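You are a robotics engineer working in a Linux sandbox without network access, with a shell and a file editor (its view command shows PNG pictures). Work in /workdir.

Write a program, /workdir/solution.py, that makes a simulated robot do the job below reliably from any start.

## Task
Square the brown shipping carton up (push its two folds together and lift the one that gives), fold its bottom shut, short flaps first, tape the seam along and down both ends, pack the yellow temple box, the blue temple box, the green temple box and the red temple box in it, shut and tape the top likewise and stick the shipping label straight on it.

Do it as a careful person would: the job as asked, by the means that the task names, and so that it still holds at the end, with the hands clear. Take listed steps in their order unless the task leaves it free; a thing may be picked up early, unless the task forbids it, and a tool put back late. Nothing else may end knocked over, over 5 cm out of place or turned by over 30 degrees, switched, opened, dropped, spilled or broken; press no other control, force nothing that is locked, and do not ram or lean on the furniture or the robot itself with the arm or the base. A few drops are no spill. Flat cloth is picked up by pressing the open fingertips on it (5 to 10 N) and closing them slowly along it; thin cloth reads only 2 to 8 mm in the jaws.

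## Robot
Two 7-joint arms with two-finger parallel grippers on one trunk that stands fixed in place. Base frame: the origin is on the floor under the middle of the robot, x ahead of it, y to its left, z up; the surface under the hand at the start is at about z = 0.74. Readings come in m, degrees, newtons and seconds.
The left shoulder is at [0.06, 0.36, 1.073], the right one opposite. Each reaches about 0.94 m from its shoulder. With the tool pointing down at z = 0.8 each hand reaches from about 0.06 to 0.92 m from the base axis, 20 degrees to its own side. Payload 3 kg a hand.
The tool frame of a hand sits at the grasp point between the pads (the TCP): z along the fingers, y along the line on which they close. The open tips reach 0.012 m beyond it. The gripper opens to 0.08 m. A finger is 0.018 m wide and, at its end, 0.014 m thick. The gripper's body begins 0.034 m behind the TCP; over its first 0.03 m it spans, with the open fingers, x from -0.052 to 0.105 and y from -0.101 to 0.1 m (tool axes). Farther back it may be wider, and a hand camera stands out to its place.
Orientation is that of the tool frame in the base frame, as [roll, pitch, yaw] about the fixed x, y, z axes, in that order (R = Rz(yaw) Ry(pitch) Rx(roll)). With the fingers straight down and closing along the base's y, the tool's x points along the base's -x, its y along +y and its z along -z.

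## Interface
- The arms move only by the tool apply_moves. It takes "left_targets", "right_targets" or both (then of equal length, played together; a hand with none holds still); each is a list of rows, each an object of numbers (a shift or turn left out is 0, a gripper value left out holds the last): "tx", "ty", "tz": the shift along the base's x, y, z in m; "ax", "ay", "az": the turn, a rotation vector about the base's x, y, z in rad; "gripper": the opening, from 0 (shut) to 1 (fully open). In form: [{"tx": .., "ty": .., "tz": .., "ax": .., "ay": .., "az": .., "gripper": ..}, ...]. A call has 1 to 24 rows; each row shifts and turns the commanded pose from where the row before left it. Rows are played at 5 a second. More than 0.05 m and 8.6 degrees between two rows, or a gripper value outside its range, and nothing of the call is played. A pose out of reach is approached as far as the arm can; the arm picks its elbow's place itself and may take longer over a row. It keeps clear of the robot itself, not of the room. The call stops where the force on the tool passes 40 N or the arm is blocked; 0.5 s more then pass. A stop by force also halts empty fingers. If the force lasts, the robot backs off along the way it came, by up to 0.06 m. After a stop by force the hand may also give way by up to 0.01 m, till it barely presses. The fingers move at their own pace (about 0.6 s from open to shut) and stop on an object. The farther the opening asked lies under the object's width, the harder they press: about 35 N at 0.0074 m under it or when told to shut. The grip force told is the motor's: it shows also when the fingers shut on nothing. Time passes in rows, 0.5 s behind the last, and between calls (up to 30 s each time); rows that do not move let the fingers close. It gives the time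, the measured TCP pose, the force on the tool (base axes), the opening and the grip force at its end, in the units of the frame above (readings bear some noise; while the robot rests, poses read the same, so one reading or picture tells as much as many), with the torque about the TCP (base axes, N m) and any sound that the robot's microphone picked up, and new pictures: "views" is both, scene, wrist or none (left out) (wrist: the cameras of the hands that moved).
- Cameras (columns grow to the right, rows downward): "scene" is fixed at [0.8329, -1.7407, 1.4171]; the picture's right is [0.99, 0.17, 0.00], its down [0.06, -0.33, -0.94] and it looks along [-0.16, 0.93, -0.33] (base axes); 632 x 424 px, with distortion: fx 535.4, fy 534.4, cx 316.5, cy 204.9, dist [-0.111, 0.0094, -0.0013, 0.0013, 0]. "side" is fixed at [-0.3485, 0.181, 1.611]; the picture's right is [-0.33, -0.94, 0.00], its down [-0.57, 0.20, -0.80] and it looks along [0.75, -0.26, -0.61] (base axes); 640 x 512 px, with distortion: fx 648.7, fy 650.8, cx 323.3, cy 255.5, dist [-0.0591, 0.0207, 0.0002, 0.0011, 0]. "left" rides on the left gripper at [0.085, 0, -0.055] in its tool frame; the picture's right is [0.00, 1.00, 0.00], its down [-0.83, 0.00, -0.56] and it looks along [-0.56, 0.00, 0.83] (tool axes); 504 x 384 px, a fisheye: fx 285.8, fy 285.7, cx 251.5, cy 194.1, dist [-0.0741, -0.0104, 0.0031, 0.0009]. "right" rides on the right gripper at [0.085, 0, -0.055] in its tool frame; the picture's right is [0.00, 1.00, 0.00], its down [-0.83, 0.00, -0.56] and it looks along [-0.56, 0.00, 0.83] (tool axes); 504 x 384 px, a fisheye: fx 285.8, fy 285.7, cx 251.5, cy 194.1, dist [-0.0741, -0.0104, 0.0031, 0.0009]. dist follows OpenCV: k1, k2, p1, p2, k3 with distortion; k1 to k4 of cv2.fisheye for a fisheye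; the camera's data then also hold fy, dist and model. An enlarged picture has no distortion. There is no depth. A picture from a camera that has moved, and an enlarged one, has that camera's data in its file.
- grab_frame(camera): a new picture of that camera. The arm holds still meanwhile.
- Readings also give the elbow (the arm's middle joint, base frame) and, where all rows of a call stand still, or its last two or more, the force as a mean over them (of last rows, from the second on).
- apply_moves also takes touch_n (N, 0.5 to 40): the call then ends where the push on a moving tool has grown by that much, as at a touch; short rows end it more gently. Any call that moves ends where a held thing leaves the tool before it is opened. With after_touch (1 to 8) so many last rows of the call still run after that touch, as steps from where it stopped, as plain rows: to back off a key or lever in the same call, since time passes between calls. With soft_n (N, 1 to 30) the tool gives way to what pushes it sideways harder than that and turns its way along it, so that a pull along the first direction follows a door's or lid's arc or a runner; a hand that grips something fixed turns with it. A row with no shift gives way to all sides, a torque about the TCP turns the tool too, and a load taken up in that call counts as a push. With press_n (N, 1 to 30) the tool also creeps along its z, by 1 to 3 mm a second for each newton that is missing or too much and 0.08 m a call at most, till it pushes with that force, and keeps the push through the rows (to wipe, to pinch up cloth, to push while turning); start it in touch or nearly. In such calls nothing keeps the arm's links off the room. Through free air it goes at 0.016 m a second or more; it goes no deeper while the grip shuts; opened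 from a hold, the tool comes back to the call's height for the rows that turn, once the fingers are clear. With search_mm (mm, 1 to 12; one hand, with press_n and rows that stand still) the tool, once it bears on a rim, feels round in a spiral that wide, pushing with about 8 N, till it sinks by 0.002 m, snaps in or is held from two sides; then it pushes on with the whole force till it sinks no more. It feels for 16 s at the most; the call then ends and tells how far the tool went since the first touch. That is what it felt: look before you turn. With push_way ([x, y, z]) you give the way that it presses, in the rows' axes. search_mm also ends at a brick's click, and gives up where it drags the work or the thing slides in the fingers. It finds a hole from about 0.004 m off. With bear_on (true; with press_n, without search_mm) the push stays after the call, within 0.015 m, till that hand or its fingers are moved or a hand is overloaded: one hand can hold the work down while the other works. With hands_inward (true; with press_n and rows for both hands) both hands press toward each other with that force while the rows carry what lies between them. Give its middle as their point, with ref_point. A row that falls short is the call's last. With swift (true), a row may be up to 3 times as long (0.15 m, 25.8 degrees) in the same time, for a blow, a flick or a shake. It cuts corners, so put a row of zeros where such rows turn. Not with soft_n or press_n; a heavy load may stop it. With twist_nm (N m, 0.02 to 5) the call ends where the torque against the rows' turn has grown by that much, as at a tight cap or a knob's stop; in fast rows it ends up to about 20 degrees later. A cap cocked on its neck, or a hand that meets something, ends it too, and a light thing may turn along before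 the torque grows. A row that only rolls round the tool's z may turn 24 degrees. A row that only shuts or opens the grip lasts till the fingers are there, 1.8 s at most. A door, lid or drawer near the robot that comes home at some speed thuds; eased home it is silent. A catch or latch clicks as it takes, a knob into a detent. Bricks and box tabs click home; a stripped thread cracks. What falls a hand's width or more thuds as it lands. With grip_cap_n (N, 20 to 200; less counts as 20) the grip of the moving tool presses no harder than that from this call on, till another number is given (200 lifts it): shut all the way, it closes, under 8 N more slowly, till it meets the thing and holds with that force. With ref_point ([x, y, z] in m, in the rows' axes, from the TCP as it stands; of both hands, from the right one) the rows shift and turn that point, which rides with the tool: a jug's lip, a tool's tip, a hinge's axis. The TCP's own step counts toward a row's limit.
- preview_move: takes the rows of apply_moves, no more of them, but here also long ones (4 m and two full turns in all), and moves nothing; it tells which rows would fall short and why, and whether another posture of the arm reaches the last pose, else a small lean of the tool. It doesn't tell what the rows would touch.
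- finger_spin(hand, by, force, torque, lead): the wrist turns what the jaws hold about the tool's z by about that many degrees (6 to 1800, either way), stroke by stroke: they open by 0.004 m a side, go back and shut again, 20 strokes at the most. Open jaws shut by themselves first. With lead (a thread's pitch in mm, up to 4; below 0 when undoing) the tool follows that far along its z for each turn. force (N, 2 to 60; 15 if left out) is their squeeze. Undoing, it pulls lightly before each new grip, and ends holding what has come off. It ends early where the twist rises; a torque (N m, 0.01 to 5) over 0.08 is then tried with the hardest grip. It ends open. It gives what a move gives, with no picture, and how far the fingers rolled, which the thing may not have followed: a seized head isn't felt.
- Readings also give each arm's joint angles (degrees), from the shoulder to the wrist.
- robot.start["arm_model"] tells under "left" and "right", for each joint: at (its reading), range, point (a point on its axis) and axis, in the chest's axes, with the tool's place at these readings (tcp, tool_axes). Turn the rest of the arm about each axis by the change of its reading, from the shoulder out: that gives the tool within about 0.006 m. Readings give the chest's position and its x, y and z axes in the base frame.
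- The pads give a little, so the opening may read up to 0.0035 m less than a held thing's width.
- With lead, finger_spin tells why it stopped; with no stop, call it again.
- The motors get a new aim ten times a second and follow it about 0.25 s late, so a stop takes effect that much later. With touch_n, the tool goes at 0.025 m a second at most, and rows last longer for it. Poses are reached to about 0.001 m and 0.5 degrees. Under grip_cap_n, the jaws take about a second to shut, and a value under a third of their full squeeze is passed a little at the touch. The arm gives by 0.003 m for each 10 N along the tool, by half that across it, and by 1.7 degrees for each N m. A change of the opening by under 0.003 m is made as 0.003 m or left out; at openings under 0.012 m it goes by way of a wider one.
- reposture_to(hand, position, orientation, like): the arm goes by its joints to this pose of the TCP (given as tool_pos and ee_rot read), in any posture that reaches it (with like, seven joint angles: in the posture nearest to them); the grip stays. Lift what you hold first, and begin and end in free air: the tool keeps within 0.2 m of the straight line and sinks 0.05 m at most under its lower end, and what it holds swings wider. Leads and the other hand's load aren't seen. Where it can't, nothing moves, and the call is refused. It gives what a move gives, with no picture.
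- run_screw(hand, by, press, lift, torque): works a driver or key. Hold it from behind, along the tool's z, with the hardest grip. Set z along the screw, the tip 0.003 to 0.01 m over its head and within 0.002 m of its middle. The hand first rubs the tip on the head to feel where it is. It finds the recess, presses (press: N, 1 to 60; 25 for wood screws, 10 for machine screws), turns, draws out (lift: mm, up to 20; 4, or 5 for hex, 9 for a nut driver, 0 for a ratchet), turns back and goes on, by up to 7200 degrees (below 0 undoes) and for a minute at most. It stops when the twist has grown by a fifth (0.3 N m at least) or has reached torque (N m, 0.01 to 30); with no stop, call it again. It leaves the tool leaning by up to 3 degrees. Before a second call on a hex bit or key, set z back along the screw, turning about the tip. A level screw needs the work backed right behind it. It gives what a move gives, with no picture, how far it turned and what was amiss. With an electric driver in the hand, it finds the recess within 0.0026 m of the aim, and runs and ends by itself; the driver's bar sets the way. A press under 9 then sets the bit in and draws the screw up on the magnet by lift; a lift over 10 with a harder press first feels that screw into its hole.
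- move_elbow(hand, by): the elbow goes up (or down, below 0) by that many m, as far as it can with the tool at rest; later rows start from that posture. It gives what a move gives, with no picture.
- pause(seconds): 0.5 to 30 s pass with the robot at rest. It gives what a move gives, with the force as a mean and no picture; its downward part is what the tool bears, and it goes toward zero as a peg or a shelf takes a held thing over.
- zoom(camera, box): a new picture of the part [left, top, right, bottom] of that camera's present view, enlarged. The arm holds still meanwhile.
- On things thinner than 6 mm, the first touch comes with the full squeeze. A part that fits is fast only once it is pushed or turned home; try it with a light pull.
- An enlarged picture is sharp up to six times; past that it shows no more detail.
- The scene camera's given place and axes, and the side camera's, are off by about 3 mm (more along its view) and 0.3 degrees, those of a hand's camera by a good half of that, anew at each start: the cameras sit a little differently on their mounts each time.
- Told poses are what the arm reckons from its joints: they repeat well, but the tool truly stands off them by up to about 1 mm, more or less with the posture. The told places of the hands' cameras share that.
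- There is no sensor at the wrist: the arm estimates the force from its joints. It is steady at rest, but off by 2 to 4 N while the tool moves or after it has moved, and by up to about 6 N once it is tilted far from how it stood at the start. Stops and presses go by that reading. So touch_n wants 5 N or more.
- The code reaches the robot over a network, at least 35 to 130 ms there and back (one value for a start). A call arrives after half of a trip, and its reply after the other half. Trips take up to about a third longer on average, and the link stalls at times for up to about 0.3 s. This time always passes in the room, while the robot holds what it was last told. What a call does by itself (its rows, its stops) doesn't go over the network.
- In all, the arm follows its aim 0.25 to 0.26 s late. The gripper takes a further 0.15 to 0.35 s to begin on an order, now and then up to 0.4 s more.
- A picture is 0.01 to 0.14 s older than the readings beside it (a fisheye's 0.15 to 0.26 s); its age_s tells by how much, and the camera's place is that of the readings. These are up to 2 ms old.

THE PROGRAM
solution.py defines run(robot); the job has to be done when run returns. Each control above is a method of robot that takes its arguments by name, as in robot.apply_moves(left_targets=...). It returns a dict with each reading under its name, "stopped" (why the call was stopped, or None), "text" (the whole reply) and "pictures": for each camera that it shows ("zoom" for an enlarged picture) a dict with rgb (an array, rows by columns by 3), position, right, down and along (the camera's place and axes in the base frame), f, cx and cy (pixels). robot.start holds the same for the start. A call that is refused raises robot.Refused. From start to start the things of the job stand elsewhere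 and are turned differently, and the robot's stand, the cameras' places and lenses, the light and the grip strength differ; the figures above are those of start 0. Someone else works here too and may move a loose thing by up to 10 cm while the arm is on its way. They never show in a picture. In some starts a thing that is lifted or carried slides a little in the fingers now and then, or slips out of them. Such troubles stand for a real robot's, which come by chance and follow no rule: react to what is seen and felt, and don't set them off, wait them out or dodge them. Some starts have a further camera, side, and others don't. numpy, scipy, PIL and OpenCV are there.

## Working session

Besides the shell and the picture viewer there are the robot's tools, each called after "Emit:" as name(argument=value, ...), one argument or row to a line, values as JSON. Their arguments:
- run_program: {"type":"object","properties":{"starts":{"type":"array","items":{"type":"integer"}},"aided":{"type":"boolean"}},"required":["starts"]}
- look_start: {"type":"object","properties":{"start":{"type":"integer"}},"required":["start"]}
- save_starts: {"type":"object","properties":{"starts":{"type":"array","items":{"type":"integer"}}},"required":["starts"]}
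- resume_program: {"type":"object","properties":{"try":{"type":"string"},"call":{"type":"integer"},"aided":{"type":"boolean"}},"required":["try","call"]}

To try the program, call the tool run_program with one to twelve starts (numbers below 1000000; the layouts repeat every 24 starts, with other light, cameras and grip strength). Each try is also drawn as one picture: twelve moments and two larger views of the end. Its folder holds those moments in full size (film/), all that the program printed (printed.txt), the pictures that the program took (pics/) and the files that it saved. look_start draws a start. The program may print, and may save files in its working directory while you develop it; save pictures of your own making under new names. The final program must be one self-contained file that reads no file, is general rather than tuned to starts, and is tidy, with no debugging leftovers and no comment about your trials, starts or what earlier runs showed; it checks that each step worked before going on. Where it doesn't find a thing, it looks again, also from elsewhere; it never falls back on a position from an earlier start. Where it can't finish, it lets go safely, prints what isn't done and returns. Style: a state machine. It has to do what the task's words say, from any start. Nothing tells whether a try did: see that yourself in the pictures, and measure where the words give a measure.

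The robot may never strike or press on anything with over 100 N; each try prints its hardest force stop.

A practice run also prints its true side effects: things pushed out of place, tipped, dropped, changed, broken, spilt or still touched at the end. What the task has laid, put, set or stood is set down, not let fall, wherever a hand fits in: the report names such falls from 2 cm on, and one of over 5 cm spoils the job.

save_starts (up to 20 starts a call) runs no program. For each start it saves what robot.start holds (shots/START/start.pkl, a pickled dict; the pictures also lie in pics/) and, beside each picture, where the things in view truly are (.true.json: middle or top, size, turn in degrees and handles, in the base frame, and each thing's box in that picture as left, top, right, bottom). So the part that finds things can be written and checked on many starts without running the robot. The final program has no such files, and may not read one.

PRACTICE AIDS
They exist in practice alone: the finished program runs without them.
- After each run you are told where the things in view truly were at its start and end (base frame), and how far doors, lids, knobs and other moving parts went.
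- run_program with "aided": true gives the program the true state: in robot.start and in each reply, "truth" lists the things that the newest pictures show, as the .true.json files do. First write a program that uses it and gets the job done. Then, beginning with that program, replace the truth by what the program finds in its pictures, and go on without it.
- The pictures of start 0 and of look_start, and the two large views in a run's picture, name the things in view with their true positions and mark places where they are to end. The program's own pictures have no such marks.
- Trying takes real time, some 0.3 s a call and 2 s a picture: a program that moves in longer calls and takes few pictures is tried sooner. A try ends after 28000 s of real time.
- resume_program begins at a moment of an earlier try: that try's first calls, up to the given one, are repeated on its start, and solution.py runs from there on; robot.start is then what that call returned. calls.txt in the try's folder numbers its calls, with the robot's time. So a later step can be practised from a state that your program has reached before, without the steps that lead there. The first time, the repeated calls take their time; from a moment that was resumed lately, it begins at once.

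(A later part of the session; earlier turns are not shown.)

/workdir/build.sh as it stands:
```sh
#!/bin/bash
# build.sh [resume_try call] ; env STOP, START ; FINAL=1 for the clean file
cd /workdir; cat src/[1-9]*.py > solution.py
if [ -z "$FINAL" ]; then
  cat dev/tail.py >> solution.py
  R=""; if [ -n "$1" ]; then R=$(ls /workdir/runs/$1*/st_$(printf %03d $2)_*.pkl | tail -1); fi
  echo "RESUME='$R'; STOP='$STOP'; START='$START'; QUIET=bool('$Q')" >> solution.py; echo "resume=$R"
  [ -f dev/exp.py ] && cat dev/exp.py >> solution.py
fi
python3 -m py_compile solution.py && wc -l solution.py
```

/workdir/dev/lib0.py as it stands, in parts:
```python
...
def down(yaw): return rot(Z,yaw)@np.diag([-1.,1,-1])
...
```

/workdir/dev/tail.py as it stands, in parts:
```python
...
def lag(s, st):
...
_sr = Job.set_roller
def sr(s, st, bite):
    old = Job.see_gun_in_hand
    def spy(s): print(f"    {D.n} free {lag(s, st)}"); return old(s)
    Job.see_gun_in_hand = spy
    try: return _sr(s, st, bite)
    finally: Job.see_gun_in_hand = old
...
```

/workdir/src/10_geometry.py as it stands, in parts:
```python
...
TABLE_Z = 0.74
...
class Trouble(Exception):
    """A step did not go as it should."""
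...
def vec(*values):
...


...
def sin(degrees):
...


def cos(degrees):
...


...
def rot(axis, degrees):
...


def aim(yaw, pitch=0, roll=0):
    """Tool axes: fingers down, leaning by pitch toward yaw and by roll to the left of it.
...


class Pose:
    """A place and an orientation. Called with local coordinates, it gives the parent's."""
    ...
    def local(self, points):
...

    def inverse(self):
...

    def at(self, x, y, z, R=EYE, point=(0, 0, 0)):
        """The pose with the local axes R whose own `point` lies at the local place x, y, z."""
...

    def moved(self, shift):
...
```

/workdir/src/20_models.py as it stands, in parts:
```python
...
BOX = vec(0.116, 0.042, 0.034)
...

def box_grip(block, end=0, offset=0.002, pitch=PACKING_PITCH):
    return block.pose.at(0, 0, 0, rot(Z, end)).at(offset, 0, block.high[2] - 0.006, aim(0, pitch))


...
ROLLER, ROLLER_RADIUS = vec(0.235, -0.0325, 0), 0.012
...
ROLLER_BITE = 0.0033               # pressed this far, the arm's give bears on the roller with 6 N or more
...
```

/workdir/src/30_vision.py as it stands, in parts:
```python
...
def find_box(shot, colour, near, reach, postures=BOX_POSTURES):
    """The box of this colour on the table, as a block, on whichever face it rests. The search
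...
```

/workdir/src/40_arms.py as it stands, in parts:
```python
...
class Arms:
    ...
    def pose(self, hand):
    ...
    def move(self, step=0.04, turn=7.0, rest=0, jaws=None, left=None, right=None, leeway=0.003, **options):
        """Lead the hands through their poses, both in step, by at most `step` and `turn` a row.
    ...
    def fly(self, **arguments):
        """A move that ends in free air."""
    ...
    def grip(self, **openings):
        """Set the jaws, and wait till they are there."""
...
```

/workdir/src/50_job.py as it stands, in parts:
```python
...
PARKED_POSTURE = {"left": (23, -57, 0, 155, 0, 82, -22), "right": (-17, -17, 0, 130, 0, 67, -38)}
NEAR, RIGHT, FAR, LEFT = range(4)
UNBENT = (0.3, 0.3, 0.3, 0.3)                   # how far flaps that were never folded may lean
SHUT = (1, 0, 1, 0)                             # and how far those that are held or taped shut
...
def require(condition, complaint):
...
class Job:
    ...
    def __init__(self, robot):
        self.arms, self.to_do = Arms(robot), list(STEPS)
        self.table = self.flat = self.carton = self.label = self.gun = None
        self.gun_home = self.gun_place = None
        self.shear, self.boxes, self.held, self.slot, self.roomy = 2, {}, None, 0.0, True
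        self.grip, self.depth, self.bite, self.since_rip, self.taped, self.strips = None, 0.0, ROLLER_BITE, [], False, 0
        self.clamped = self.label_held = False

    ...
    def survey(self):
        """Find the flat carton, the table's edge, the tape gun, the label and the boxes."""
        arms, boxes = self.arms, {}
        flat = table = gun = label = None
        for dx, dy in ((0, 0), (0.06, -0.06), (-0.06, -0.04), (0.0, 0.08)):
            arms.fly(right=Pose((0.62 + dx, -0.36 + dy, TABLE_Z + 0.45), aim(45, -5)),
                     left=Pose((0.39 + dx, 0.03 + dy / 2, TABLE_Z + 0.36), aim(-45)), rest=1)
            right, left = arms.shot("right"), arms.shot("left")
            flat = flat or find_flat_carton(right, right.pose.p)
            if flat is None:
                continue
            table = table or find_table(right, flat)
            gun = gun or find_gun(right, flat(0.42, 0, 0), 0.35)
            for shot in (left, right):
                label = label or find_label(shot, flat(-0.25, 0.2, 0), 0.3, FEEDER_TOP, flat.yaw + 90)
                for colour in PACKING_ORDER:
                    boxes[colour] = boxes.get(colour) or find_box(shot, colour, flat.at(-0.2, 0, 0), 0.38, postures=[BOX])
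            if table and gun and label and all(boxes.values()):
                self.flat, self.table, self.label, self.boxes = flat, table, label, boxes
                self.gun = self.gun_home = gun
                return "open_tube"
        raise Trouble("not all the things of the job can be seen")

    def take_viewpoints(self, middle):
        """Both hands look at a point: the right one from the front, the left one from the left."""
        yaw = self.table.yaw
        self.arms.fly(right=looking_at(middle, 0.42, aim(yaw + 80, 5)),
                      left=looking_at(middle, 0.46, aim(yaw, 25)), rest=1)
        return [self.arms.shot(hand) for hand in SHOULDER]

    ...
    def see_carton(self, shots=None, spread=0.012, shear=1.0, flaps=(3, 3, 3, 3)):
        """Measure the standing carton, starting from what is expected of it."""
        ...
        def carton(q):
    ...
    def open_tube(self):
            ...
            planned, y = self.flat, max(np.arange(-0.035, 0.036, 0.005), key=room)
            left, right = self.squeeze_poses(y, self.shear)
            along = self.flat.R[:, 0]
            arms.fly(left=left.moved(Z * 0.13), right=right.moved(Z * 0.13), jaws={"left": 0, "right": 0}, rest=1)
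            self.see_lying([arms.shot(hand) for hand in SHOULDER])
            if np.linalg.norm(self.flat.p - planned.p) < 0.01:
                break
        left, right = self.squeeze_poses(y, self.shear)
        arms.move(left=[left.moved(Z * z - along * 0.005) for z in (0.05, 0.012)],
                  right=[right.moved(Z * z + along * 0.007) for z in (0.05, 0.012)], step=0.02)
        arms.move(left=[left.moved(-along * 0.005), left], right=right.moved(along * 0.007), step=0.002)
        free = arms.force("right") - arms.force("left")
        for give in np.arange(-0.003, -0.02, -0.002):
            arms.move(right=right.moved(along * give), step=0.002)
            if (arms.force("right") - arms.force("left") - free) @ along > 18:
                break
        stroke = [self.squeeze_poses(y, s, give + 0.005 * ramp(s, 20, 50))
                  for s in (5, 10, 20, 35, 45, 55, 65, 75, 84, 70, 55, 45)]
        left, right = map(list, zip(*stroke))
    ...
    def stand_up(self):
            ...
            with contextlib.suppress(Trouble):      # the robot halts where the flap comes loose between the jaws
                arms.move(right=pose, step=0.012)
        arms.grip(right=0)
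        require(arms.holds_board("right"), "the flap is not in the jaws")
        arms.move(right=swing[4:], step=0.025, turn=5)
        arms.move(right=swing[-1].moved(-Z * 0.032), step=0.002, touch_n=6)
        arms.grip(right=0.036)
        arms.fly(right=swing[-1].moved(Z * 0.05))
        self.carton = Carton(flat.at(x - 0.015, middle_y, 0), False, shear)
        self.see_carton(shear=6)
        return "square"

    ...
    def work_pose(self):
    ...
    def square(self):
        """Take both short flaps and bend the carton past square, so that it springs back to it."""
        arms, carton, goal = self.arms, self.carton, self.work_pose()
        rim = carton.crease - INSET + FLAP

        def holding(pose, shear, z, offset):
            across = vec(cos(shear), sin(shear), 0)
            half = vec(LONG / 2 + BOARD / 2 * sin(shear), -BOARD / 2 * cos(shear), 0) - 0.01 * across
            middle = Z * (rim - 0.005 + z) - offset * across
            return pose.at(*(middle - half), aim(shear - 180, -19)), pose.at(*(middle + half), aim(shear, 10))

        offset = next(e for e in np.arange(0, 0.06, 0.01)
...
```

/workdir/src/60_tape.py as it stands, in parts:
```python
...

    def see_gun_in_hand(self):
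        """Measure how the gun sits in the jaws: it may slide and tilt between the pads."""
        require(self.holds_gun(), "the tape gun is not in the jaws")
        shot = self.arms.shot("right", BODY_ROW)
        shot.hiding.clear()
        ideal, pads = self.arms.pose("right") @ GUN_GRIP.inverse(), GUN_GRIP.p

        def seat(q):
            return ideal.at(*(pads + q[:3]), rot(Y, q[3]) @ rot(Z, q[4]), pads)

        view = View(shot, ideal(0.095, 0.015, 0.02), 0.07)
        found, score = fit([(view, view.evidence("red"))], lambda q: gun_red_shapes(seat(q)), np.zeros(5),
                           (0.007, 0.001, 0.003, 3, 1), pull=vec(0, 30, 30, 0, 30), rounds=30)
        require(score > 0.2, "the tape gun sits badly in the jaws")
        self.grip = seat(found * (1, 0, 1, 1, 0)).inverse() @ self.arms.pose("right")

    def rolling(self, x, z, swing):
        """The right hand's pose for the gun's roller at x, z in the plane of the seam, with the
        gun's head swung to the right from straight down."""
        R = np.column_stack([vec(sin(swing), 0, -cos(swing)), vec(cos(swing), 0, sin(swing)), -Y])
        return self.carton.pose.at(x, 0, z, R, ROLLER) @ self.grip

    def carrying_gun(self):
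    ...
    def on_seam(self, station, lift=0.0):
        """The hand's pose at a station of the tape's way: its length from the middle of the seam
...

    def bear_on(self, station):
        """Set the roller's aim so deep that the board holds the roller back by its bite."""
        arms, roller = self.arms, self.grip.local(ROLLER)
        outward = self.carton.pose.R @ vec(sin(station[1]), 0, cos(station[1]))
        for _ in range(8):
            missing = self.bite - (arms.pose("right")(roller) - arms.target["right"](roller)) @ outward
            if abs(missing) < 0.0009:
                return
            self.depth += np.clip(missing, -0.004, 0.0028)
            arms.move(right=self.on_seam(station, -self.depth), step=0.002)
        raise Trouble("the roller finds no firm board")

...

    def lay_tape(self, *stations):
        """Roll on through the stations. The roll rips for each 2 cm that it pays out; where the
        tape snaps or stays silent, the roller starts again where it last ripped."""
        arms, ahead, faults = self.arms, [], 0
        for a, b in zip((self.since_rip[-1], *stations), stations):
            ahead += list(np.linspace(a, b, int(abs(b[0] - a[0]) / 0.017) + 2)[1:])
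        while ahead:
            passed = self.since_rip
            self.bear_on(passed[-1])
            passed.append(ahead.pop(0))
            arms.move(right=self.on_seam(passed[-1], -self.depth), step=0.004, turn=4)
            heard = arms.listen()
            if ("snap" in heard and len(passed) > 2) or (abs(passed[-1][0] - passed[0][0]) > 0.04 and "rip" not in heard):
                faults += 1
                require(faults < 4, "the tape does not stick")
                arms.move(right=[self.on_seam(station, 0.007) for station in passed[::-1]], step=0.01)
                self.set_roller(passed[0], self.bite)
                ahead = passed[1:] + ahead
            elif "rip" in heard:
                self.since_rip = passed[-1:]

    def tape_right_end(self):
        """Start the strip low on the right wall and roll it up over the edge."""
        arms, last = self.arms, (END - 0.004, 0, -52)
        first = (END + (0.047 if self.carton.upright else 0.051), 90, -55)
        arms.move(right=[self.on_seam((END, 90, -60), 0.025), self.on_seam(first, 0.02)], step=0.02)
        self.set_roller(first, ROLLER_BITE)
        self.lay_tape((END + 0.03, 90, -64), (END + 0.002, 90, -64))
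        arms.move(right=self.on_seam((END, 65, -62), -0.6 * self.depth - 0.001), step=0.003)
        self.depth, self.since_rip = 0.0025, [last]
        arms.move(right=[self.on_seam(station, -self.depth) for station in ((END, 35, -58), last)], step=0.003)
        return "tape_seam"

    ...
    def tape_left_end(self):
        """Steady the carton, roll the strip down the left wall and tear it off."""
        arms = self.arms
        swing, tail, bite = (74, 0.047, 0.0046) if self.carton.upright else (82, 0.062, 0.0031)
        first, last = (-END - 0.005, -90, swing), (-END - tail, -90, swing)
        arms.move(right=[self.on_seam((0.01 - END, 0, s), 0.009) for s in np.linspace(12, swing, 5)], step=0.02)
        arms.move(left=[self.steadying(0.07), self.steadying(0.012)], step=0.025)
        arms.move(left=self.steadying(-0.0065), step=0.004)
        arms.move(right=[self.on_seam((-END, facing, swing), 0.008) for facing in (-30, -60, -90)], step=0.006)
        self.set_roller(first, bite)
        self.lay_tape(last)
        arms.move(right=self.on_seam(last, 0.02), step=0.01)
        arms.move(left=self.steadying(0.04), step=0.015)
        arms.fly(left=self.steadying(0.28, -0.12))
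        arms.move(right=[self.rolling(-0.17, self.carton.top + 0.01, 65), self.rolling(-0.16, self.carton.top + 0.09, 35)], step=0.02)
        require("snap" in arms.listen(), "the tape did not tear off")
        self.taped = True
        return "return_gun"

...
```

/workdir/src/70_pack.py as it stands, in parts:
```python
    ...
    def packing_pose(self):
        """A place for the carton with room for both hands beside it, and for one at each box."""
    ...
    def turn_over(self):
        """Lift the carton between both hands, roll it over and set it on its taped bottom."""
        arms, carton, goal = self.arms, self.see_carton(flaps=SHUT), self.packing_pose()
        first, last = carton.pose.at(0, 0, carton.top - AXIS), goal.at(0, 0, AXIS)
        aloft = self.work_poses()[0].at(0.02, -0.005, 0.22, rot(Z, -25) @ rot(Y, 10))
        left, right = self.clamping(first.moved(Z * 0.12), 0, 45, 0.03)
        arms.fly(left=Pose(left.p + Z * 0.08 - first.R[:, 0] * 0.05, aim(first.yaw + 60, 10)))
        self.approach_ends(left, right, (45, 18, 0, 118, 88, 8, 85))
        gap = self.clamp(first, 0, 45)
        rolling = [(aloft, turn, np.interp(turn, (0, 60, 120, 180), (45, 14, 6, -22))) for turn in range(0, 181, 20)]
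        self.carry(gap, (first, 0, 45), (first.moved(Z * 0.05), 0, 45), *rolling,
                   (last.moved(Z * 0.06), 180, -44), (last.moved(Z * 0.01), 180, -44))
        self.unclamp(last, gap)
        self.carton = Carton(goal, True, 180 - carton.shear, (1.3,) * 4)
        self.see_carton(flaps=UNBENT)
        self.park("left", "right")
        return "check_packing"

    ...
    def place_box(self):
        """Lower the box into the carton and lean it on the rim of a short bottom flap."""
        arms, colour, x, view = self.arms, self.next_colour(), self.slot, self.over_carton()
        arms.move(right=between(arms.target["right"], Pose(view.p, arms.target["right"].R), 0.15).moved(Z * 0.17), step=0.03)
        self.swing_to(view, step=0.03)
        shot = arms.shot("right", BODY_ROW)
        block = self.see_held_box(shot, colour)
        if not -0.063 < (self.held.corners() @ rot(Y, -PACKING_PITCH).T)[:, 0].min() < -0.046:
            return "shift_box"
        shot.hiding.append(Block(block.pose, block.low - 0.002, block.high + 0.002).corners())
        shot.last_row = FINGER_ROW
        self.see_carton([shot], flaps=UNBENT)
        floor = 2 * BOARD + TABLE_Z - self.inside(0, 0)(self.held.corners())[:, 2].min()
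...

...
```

```bash
cd /workdir && python3 - <<'E'
p='src/60_tape.py'; s=open(p).read()
s=s.replace('''    def see_gun_in_hand(self):
        """Measure how the gun sits in the jaws: it may slide and tilt between the pads."""''','''    def see_gun_in_hand(self):
        """Measure how the gun sits in the jaws: it may slide and tilt between the pads. Shading
        feigns a small tilt, so only a large one is believed."""''')
s=s.replace('''        self.grip = seat(found * (1, 0, 1, 1, 0)).inverse() @ self.arms.pose("right")
''','''        tilted = abs(found[3]) > 3.6
        self.grip = seat(found * (1, 0, tilted, tilted, 0)).inverse() @ self.arms.pose("right")
''')
s=s.replace('''        gun's head swung to the right from straight down."""
        R = np.column_stack([vec(sin(swing), 0, -cos(swing)), vec(cos(swing), 0, sin(swing)), -Y])
        return self.carton.pose.at(x, 0, z, R, ROLLER) @ self.grip
''','''        gun's head swung to the right from straight down and the roller's axis along the end walls."""
        R = np.column_stack([vec(sin(swing), 0, -cos(swing)), vec(cos(swing), 0, sin(swing)), -Y])
        return self.carton.pose.at(x, 0, z, rot(Z, self.carton.shear - 90) @ R, ROLLER) @ self.grip
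''')
a=s.index("    def bear_on(self, station):"); b=s.index("    def lay_tape(self")
s=s[:a]+'''    def held_back(self, station):
        """How far the roller stands off its aim, outward from the board."""
        arms, roller = self.arms, self.grip.local(ROLLER)
        outward = self.carton.pose.R @ vec(sin(station[1]), 0, cos(station[1]))
        return (arms.pose("right")(roller) - arms.target["right"](roller)) @ outward

    def bear_on(self, station):
        """Set the roller's aim so deep that the board holds the roller back by its bite."""
        for _ in range(8):
            missing = self.bite + self.idle - self.held_back(station)
            if abs(missing) < 0.0009:
                return
            self.depth += np.clip(missing, -0.004, 0.0028)
            self.arms.move(right=self.on_seam(station, -self.depth), step=0.002)
        raise Trouble("the roller finds no firm board")

    def set_roller(self, station, cant=0):
        """From just off the board, look how the gun sits and set the roller down, canted so far."""
        self.arms.move(right=self.on_seam(station, 0.007), step=0.01, rest=1)
        self.see_gun_in_hand()
        self.grip = Pose().at(*ROLLER, rot(Y, cant), ROLLER) @ self.grip
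        self.depth, self.idle, self.since_rip = 0.0, max(self.held_back(station), 0), [station]
        self.arms.move(right=[self.on_seam(station, 0.006), self.on_seam(station)], step=0.003)

'''+s[b:]
s=s.replace('''        tape snaps or stays silent, the roller starts again where it last ripped."""
        arms, ahead, faults = self.arms, [], 0
''','''        tape snaps or stays silent, the roller starts again, otherwise canted, where it last ripped."""
        arms, ahead, cants = self.arms, [], [2, -2, 4, -4]
''')
s=s.replace('''                faults += 1
                require(faults < 4, "the tape does not stick")
''','''                require(cants, "the tape does not stick")
''')
s=s.replace("self.set_roller(passed[0], self.bite)","self.set_roller(passed[0], cants.pop(0))")
s=s.replace('''        self.set_roller(first, ROLLER_BITE)
''','''        self.bite = ROLLER_BITE
        self.set_roller(first)
''')
s=s.replace("        self.depth, self.since_rip = 0.0025, [last]","        self.depth, self.idle, self.since_rip = 0.0025, 0.0, [last]")
s=s.replace("swing, tail, bite = (74, 0.047, 0.0046) if self.carton.upright else (82, 0.062, 0.0031)","swing, tail, self.bite = (74, 0.047, 0.0044) if self.carton.upright else (82, 0.062, 0.0034)")
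s=s.replace("self.set_roller(first, bite)","self.set_roller(first)")
open(p,'w').write(s)
p='src/50_job.py'; s=open(p).read()
s=s.replace("""        self.grip, self.depth, self.bite, self.since_rip, self.taped, self.strips = None, 0.0, ROLLER_BITE, [], False, 0
""","""        self.grip, self.since_rip, self.taped, self.strips = None, [], False, 0
        self.bite = self.idle = self.depth = 0.0
""")
open(p,'w').write(s)
p='dev/tail.py'; s=open(p).read()
s=s.replace("def sr(s, st, bite):","def sr(s, st, cant=0):").replace("return _sr(s, st, bite)","return _sr(s, st, cant)").replace('free {lag(s, st)}"','free {lag(s, st)} cant{cant}"')
open(p,'w').write(s)
E
sed -n '/turn_over t=/,/bring_back/p' runs/078_start0/out.txt | cut -c1-150 | grep -v 'boxes\|check_packing\|pick_box t' | sed -n '8,48p'; sed -n '301,304p;324,326p' runs/078_start0/log.txt | cut -c1-330
```

```text
  206 see d[-0 0] y-80.7 sh92 fl[2 1 2 1] s0.77 err[0 -0] -0.3 Kb90 Fb90 Lb90 Lw88 
  221 see d[-4 4] y-80.6 sh92 fl[2 1 2 1] s0.69 err[-0 -1] -0.4 Kb90 Fb90 Lw88 Rb90 
  221 inside y[-89 -40] | true y[-63 21 24]-0
229 place_box t=473 real=566
  232 held c[1 -0 10] tilt7 s0.76 w42 true[1 -1 11]
  232 see d[-1 0] y-80.6 sh92 fl[2 1 2 1] s0.72 err[1 -1] -0.4 Kb90 Fb90 Lb90 Lw88 Rb90 
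  247 see d[-0 2] y-80.1 sh92 fl[1 1 1 1] s0.64 err[2 -1] 0.1 Kb90 Fb90 Lb90 Lw88 Rb90 
  247 inside y[-119 -69] b[70 111] | true y[-93 21 24]1 b[97 18 24]-1
255 place_box t=527 real=624
  258 held c[1 0 12] tilt6 s0.77 w42 true[1 -1 13]
  258 see d[1 0] y-80.0 sh92 fl[1 1 1 1] s0.70 err[1 -1] -0.0 Kb90 Fb90 Lb90 Lw88 
  273 see d[6 2] y-80.3 sh92 fl[1 1 1 1] s0.65 err[1 -2] -0.7 Fb90 Lb90 Lw88 
  273 inside y[-120 -69] g[30 74] | true y[-95 20 24]1 g[54 20 24]-1
281 shift_box t=579 real=675
  289 see d[1 -0] y-80.4 sh92 fl[1 1 1 1] s0.66 err[-0 -2] -0.6 Kb90 Fb90 Lb90 Lw88 
  289 inside y[-120 -69] b[74 109] g[31 74] | true y[-96 20 24]1 b[96 17 24]-1 g[53 20 24]-1
297 place_box t=607 real=700
  300 held c[1 -0 10] tilt6 s0.87 w42 true[1 -1 11]
  300 see d[-1 -0] y-80.3 sh92 fl[1 1 1 1] s0.73 err[0 -2] -0.7 Kb90 Fb90 Lb90 Lw88 
303 TROUBLE place_box the hand does not pass between the flaps ['place_box:1571', 'enter:1553']
  303  Kb90 Fb90 Ft-2 Lw88  l[-611 -245 400] F[0 -0 1] w80 e0 r[-0 28 129] F[3 -3 -6] w42 e0
303 recover_packing t=624 real=718
304 shift_box t=626 real=721
  312 see d[-0 4] y-80.6 sh92 fl[1 1 1 1] s0.67 err[0 -1] -0.4 Kb90 Fb90 Lb90 Lw88 Rb90 
  312 inside y[-119 -69] b[75 112] g[30 74] | true y[-95 20 24]2 b[96 18 24]-1 g[54 21 24]-1
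320 place_box t=654 real=748
  323 held c[1 0 10] tilt6 s0.88 w42 true[1 -1 11]
  323 see d[0 0] y-80.7 sh92 fl[1 1 1 1] s0.71 err[-0 -1] -0.3 Kb90 Fb90 Lb90 Lw88 
326 TROUBLE place_box the hand does not pass between the flaps ['place_box:1571', 'enter:1553']
  326  Kb90 Fb90 Ft-2 Lw88  l[-609 -254 400] F[0 -0 1] w80 e0 r[-1 28 131] F[0 -4 -2] w42 e0
326 recover_packing t=670 real=769
327 shift_box t=672 real=772
  335 see d[-1 3] y-80.7 sh92 fl[1 1 1 1] s0.67 err[1 -1] -0.3 Kb90 Fb90 Lb90 Lw88 
  335 inside y[-120 -70] b[74 112] g[30 74] | true y[-95 20 24]2 b[97 18 24]-1 g[55 21 24]-1
343 place_box t=701 real=801
  346 held c[2 -0 10] tilt6 s0.87 w42 true[1 -1 10]
  346 see d[0 0] y-80.7 sh92 fl[1 1 1 1] s0.70 err[1 -1] -0.3 Kb90 Fb90 Lb90 Lw88 
349 TROUBLE place_box the hand does not pass between the flaps ['place_box:1571', 'enter:1553']
  349  Kb90 Fb90 Ft-3 Lw88  l[-609 -257 400] F[-0 0 0] w80 e0 r[1 30 130] F[1 -6 -3] w42 e0
349 recover_packing t=717 real=824
350 shift_box t=719 real=828
301 apply_moves t=617.7 r[662 -297 983] F[0 1 -5] w42.0 q[-1 19 8 106 -4 63 -1]    | Kb90 Fb90 Lb90 Lw88  cart[-2 -2] -0.7
302 apply_moves t=623.1 r[672 -296 873] F[-1 -1 -6] w42.0 q[-0 30 7 107 -5 51 0]    | Kb90 Fb90 Ft-2 Lb90 Lw88  cart[-2 -2] -0.7
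303 apply_moves t=624.3 r[672 -296 869] F[-2 -4 -6] w42.0 q[-0 30 7 106 -5 51 0]  stopped in row 4 (right hand): the force on the tool changed by as much as was asked; the commanded pose now lies on the row's line, as far along as the tool got  | Kb90 Fb90 Ft-2 Lw88  cart[-2 0] -0.7
304 apply_moves t=626.5 r[668 -297 978] F[-0 -2 -7] w42.0 q[-1 20 8 104 -3 63 -2]    | Kb90 Fb90 Lw88  cart[-2 3] -0.7
324 apply_moves t=663.5 r[667 -297 984] F[-1 0 -5] w42.0 q[0 20 6 104 -3 63 -1]    | Kb90 Fb90 Lw88  cart[-3 -1] -0.3
325 apply_moves t=668.9 r[676 -296 873] F[-1 -1 -5] w42.0 q[1 30 6 106 -4 52 -0]    | Kb90 Fb90 Ft-2 Lw88  cart[-3 -1] -0.3
326 apply_moves t=670.0 r[677 -296 871] F[-4 -1 -2] w42.0 q[-1 31 7 105 -5 51 0]  stopped in row 3 (right hand): the force on the tool changed by as much as was asked; the commanded pose now lies on the row's line, as far along as the tool got  | Kb90 Fb90 Ft-2 Lw88  cart[-3 -1] -0.3
```

```bash
cd /workdir && python3 - <<'E'
p='src/50_job.py'; s=open(p).read()
s=s.replace('''NEAR, RIGHT, FAR, LEFT = range(4)
''','''OVERVIEW = {"left": Pose((0.39, 0.03, 1.10), aim(-45)), "right": Pose((0.62, -0.36, 1.19), aim(45, -5))}
NEAR, RIGHT, FAR, LEFT = range(4)
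''')
s=s.replace('''            arms.fly(right=Pose((0.62 + dx, -0.36 + dy, TABLE_Z + 0.45), aim(45, -5)),
                     left=Pose((0.39 + dx, 0.03 + dy / 2, TABLE_Z + 0.36), aim(-45)), rest=1)
''','''            arms.fly(right=OVERVIEW["right"].moved((dx, dy, 0)), left=OVERVIEW["left"].moved((dx, dy / 2, 0)), rest=1)
''')
s=s.replace('''    def take_viewpoints(self, middle):''','''    def review_boxes(self):
        """Someone may have moved a box meanwhile; the left hand looks at them again."""
        self.arms.fly(left=OVERVIEW["left"], rest=1)
        shot = self.arms.shot("left")
        self.boxes = {colour: find_box(shot, colour, block.pose, 0.18, postures=[BOX]) or block
                      for colour, block in self.boxes.items()}

    def take_viewpoints(self, middle):''')
s=s.replace('''        arms.move(left=[left.moved(Z * z - along * 0.005) for z in (0.05, 0.012)],
                  right=[right.moved(Z * z + along * 0.007) for z in (0.05, 0.012)], step=0.02)
''','''        low = 0.012 + 0.03 * sin(self.shear)      # coming from over the carton, the left fingers clear their place
        arms.move(left=[left.moved(Z * z + along * x) for x, z in ((0.023, 0.05), (0.023, low), (-0.007, low))],
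                  right=[right.moved(Z * z + along * 0.007) for z in (0.05, 0.012)], step=0.015)
''')
s=s.replace('''        arms, carton, goal = self.arms, self.carton, self.work_pose()
        rim =''','''        self.review_boxes()
        arms, carton, goal = self.arms, self.carton, self.work_pose()
        rim =''')
open(p,'w').write(s)
p='src/70_pack.py'; s=open(p).read()
s=s.replace('''        arms, carton, goal = self.arms, self.see_carton(flaps=SHUT), self.packing_pose()
''','''        self.review_boxes()
        arms, carton, goal = self.arms, self.see_carton(flaps=SHUT), self.packing_pose()
''')
s=s.replace("if not -0.063 < (self.held","if not -0.059 < (self.held").replace("[:, 0].min() < -0.046:","[:, 0].min() < -0.040:")
open(p,'w').write(s)
p='src/20_models.py'; s=open(p).read()
s=s.replace("def box_grip(block, end=0, offset=0.002,","def box_grip(block, end=0, offset=0.007,")
open(p,'w').write(s)
E
sed -n '217,223p' runs/078_start2/log.txt | cut -c1-250; grep -B4 -A8 TROUBLE runs/078_start2/out.txt | cut -c1-150; grep -h MOVED runs/07*/out.txt | cut -c1-100;  grep ' see d' runs/078_start[025]/out.txt | grep 'sh[34]' | cut -c1-120; grep -h stuck runs/078*/out.txt
```

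```text
217 apply_moves t=457.5 r[376 -29 997] F[1 -0 1] w80.0 q[16 -8 30 138 5 55 -4]    | Kb90 Fb90 Lb90 Lw88 Rb90  cart[-6 -1] 0.6
218 grab_frame t=None     | Kb90 Fb90 Lb90 Lw88 Rb90  cart[-6 -1] 0.6
219 apply_moves t=460.9 r[380 -24 869] F[0 1 1] w80.0 q[17 10 29 140 -14 38 -19]    | Kb90 Fb90 Lb90 Lw88  cart[-6 -1] 0.6
220 grab_frame t=None     | Kb90 Fb90 Lb90 Lw88  cart[-6 -1] 0.6
221 apply_moves t=464.5 r[380 -23 799] F[0 -0 1] w54.0 q[19 22 26 138 -27 31 -9]    | Kb90 Fb90 Lb90 Lw88  cart[-6 -1] 0.6
222 apply_moves t=465.9 r[381 -23 787] F[1 -0 3] w54.0 q[20 24 24 137 -29 29 -8]  stopped in row 4 (right hand): the force on the tool changed by as much as was asked; the commanded pose now lies on the row's line, as far along as the tool got  | Kb9
223 apply_moves t=468.3 r[380 -23 992] F[2 0 1] w54.0 q[13 -6 34 136 0 55 -30]    | Kb90 Fb90 Lb90 Lw88  cart[-6 -1] 0.6
  216 inside y[-88 -41] | true y[-66 18 24]1
216 pick_box t=452 real=529
  218 boxes b[3 2]0 g[2 3]0 r[0 4]-0
  220 boxes b[1 2]0 g[-0 2]1
222 TROUBLE pick_box a finger meets something at the blue box ['pick_box:1478', 'require:722']
  222  Kb90 Fb90 Lb90 Lw88  l[-582 -311 400] F[1 1 0] w80 e1 r[-292 -267 47] F[0 1 3] w54 e0
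222 recover_packing t=466 real=542
223 check_packing t=468 real=543
  225 see d[-0 -0] y-82.4 sh91 fl[2 1 2 2] s0.69 err[-3 -1] 0.4 Kb90 Fb90 Lb90 Lw88 Rb90 
  225 inside y[-88 -41] | true y[-66 18 24]0
225 pick_box t=471 real=548
  227 boxes MOVED blue[43 -47 0] b[2 1]-0 g[1 3]0 r[1 4]-1
  229 boxes b[0 2]-0 r[-1 2]-1
  283 boxes MOVED red[-27 -48 0] r[-0 -0]0
  276 boxes MOVED green[-92 -68 0] g[2 -0]0 r[-1 -2]0
  224 boxes MOVED blue[38 45 0] b[-0 2]0 g[-3 3]0 r[-4 2]0
  299 boxes MOVED red[-18 -6 0] r[-3 2]0
  296 boxes MOVED red[18 -27 0] r[1 -2]0
  307 boxes MOVED red[-66 -41 0] r[1 -4]-0
  291 boxes MOVED red[-27 -45 0] r[1 -1]0
  227 boxes MOVED blue[43 -47 0] b[2 1]-0 g[1 3]0 r[1 4]-1
runs/078_start0/out.txt:  35 see d[3 -2] y-34.4 sh41 fl[-1 -0 1 1] s0.74 err[-1 -2] -0.6 Lw41 
runs/078_start2/out.txt:  35 see d[-2 -4] y-44.9 sh39 fl[0 1 -0 2] s0.83 err[-1 -1] -0.1 Lw40 
runs/078_start5/out.txt:  34 see d[1 -4] y-35.9 sh38 fl[-2 -1 -0 2] s0.85 err[-1 -2] -0.1 Lw39 
  574 stuck [19 44] -0.1 s0.99 true[18 42 105] 0 tilt0
  588 stuck [18 43] -0.5 s0.98 true[18 42 105] 0 tilt0
  473 stuck [19 42] -0.3 s1.00 true[18 40 105] 0 tilt0
  487 stuck [18 43] -0.0 s0.99 true[17 41 105] 0 tilt0
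```

```bash
cd /workdir && sed -i 's/self.carton = Carton(flat.at(x - 0.015, middle_y, 0), False, shear)/self.carton = Carton(flat.at(x - 0.015, middle_y, 0), False, shear + 8)/' src/50_job.py && Q=1 ./build.sh && cp -r src hist/src_079
```

```text
resume=
2038 solution.py
```

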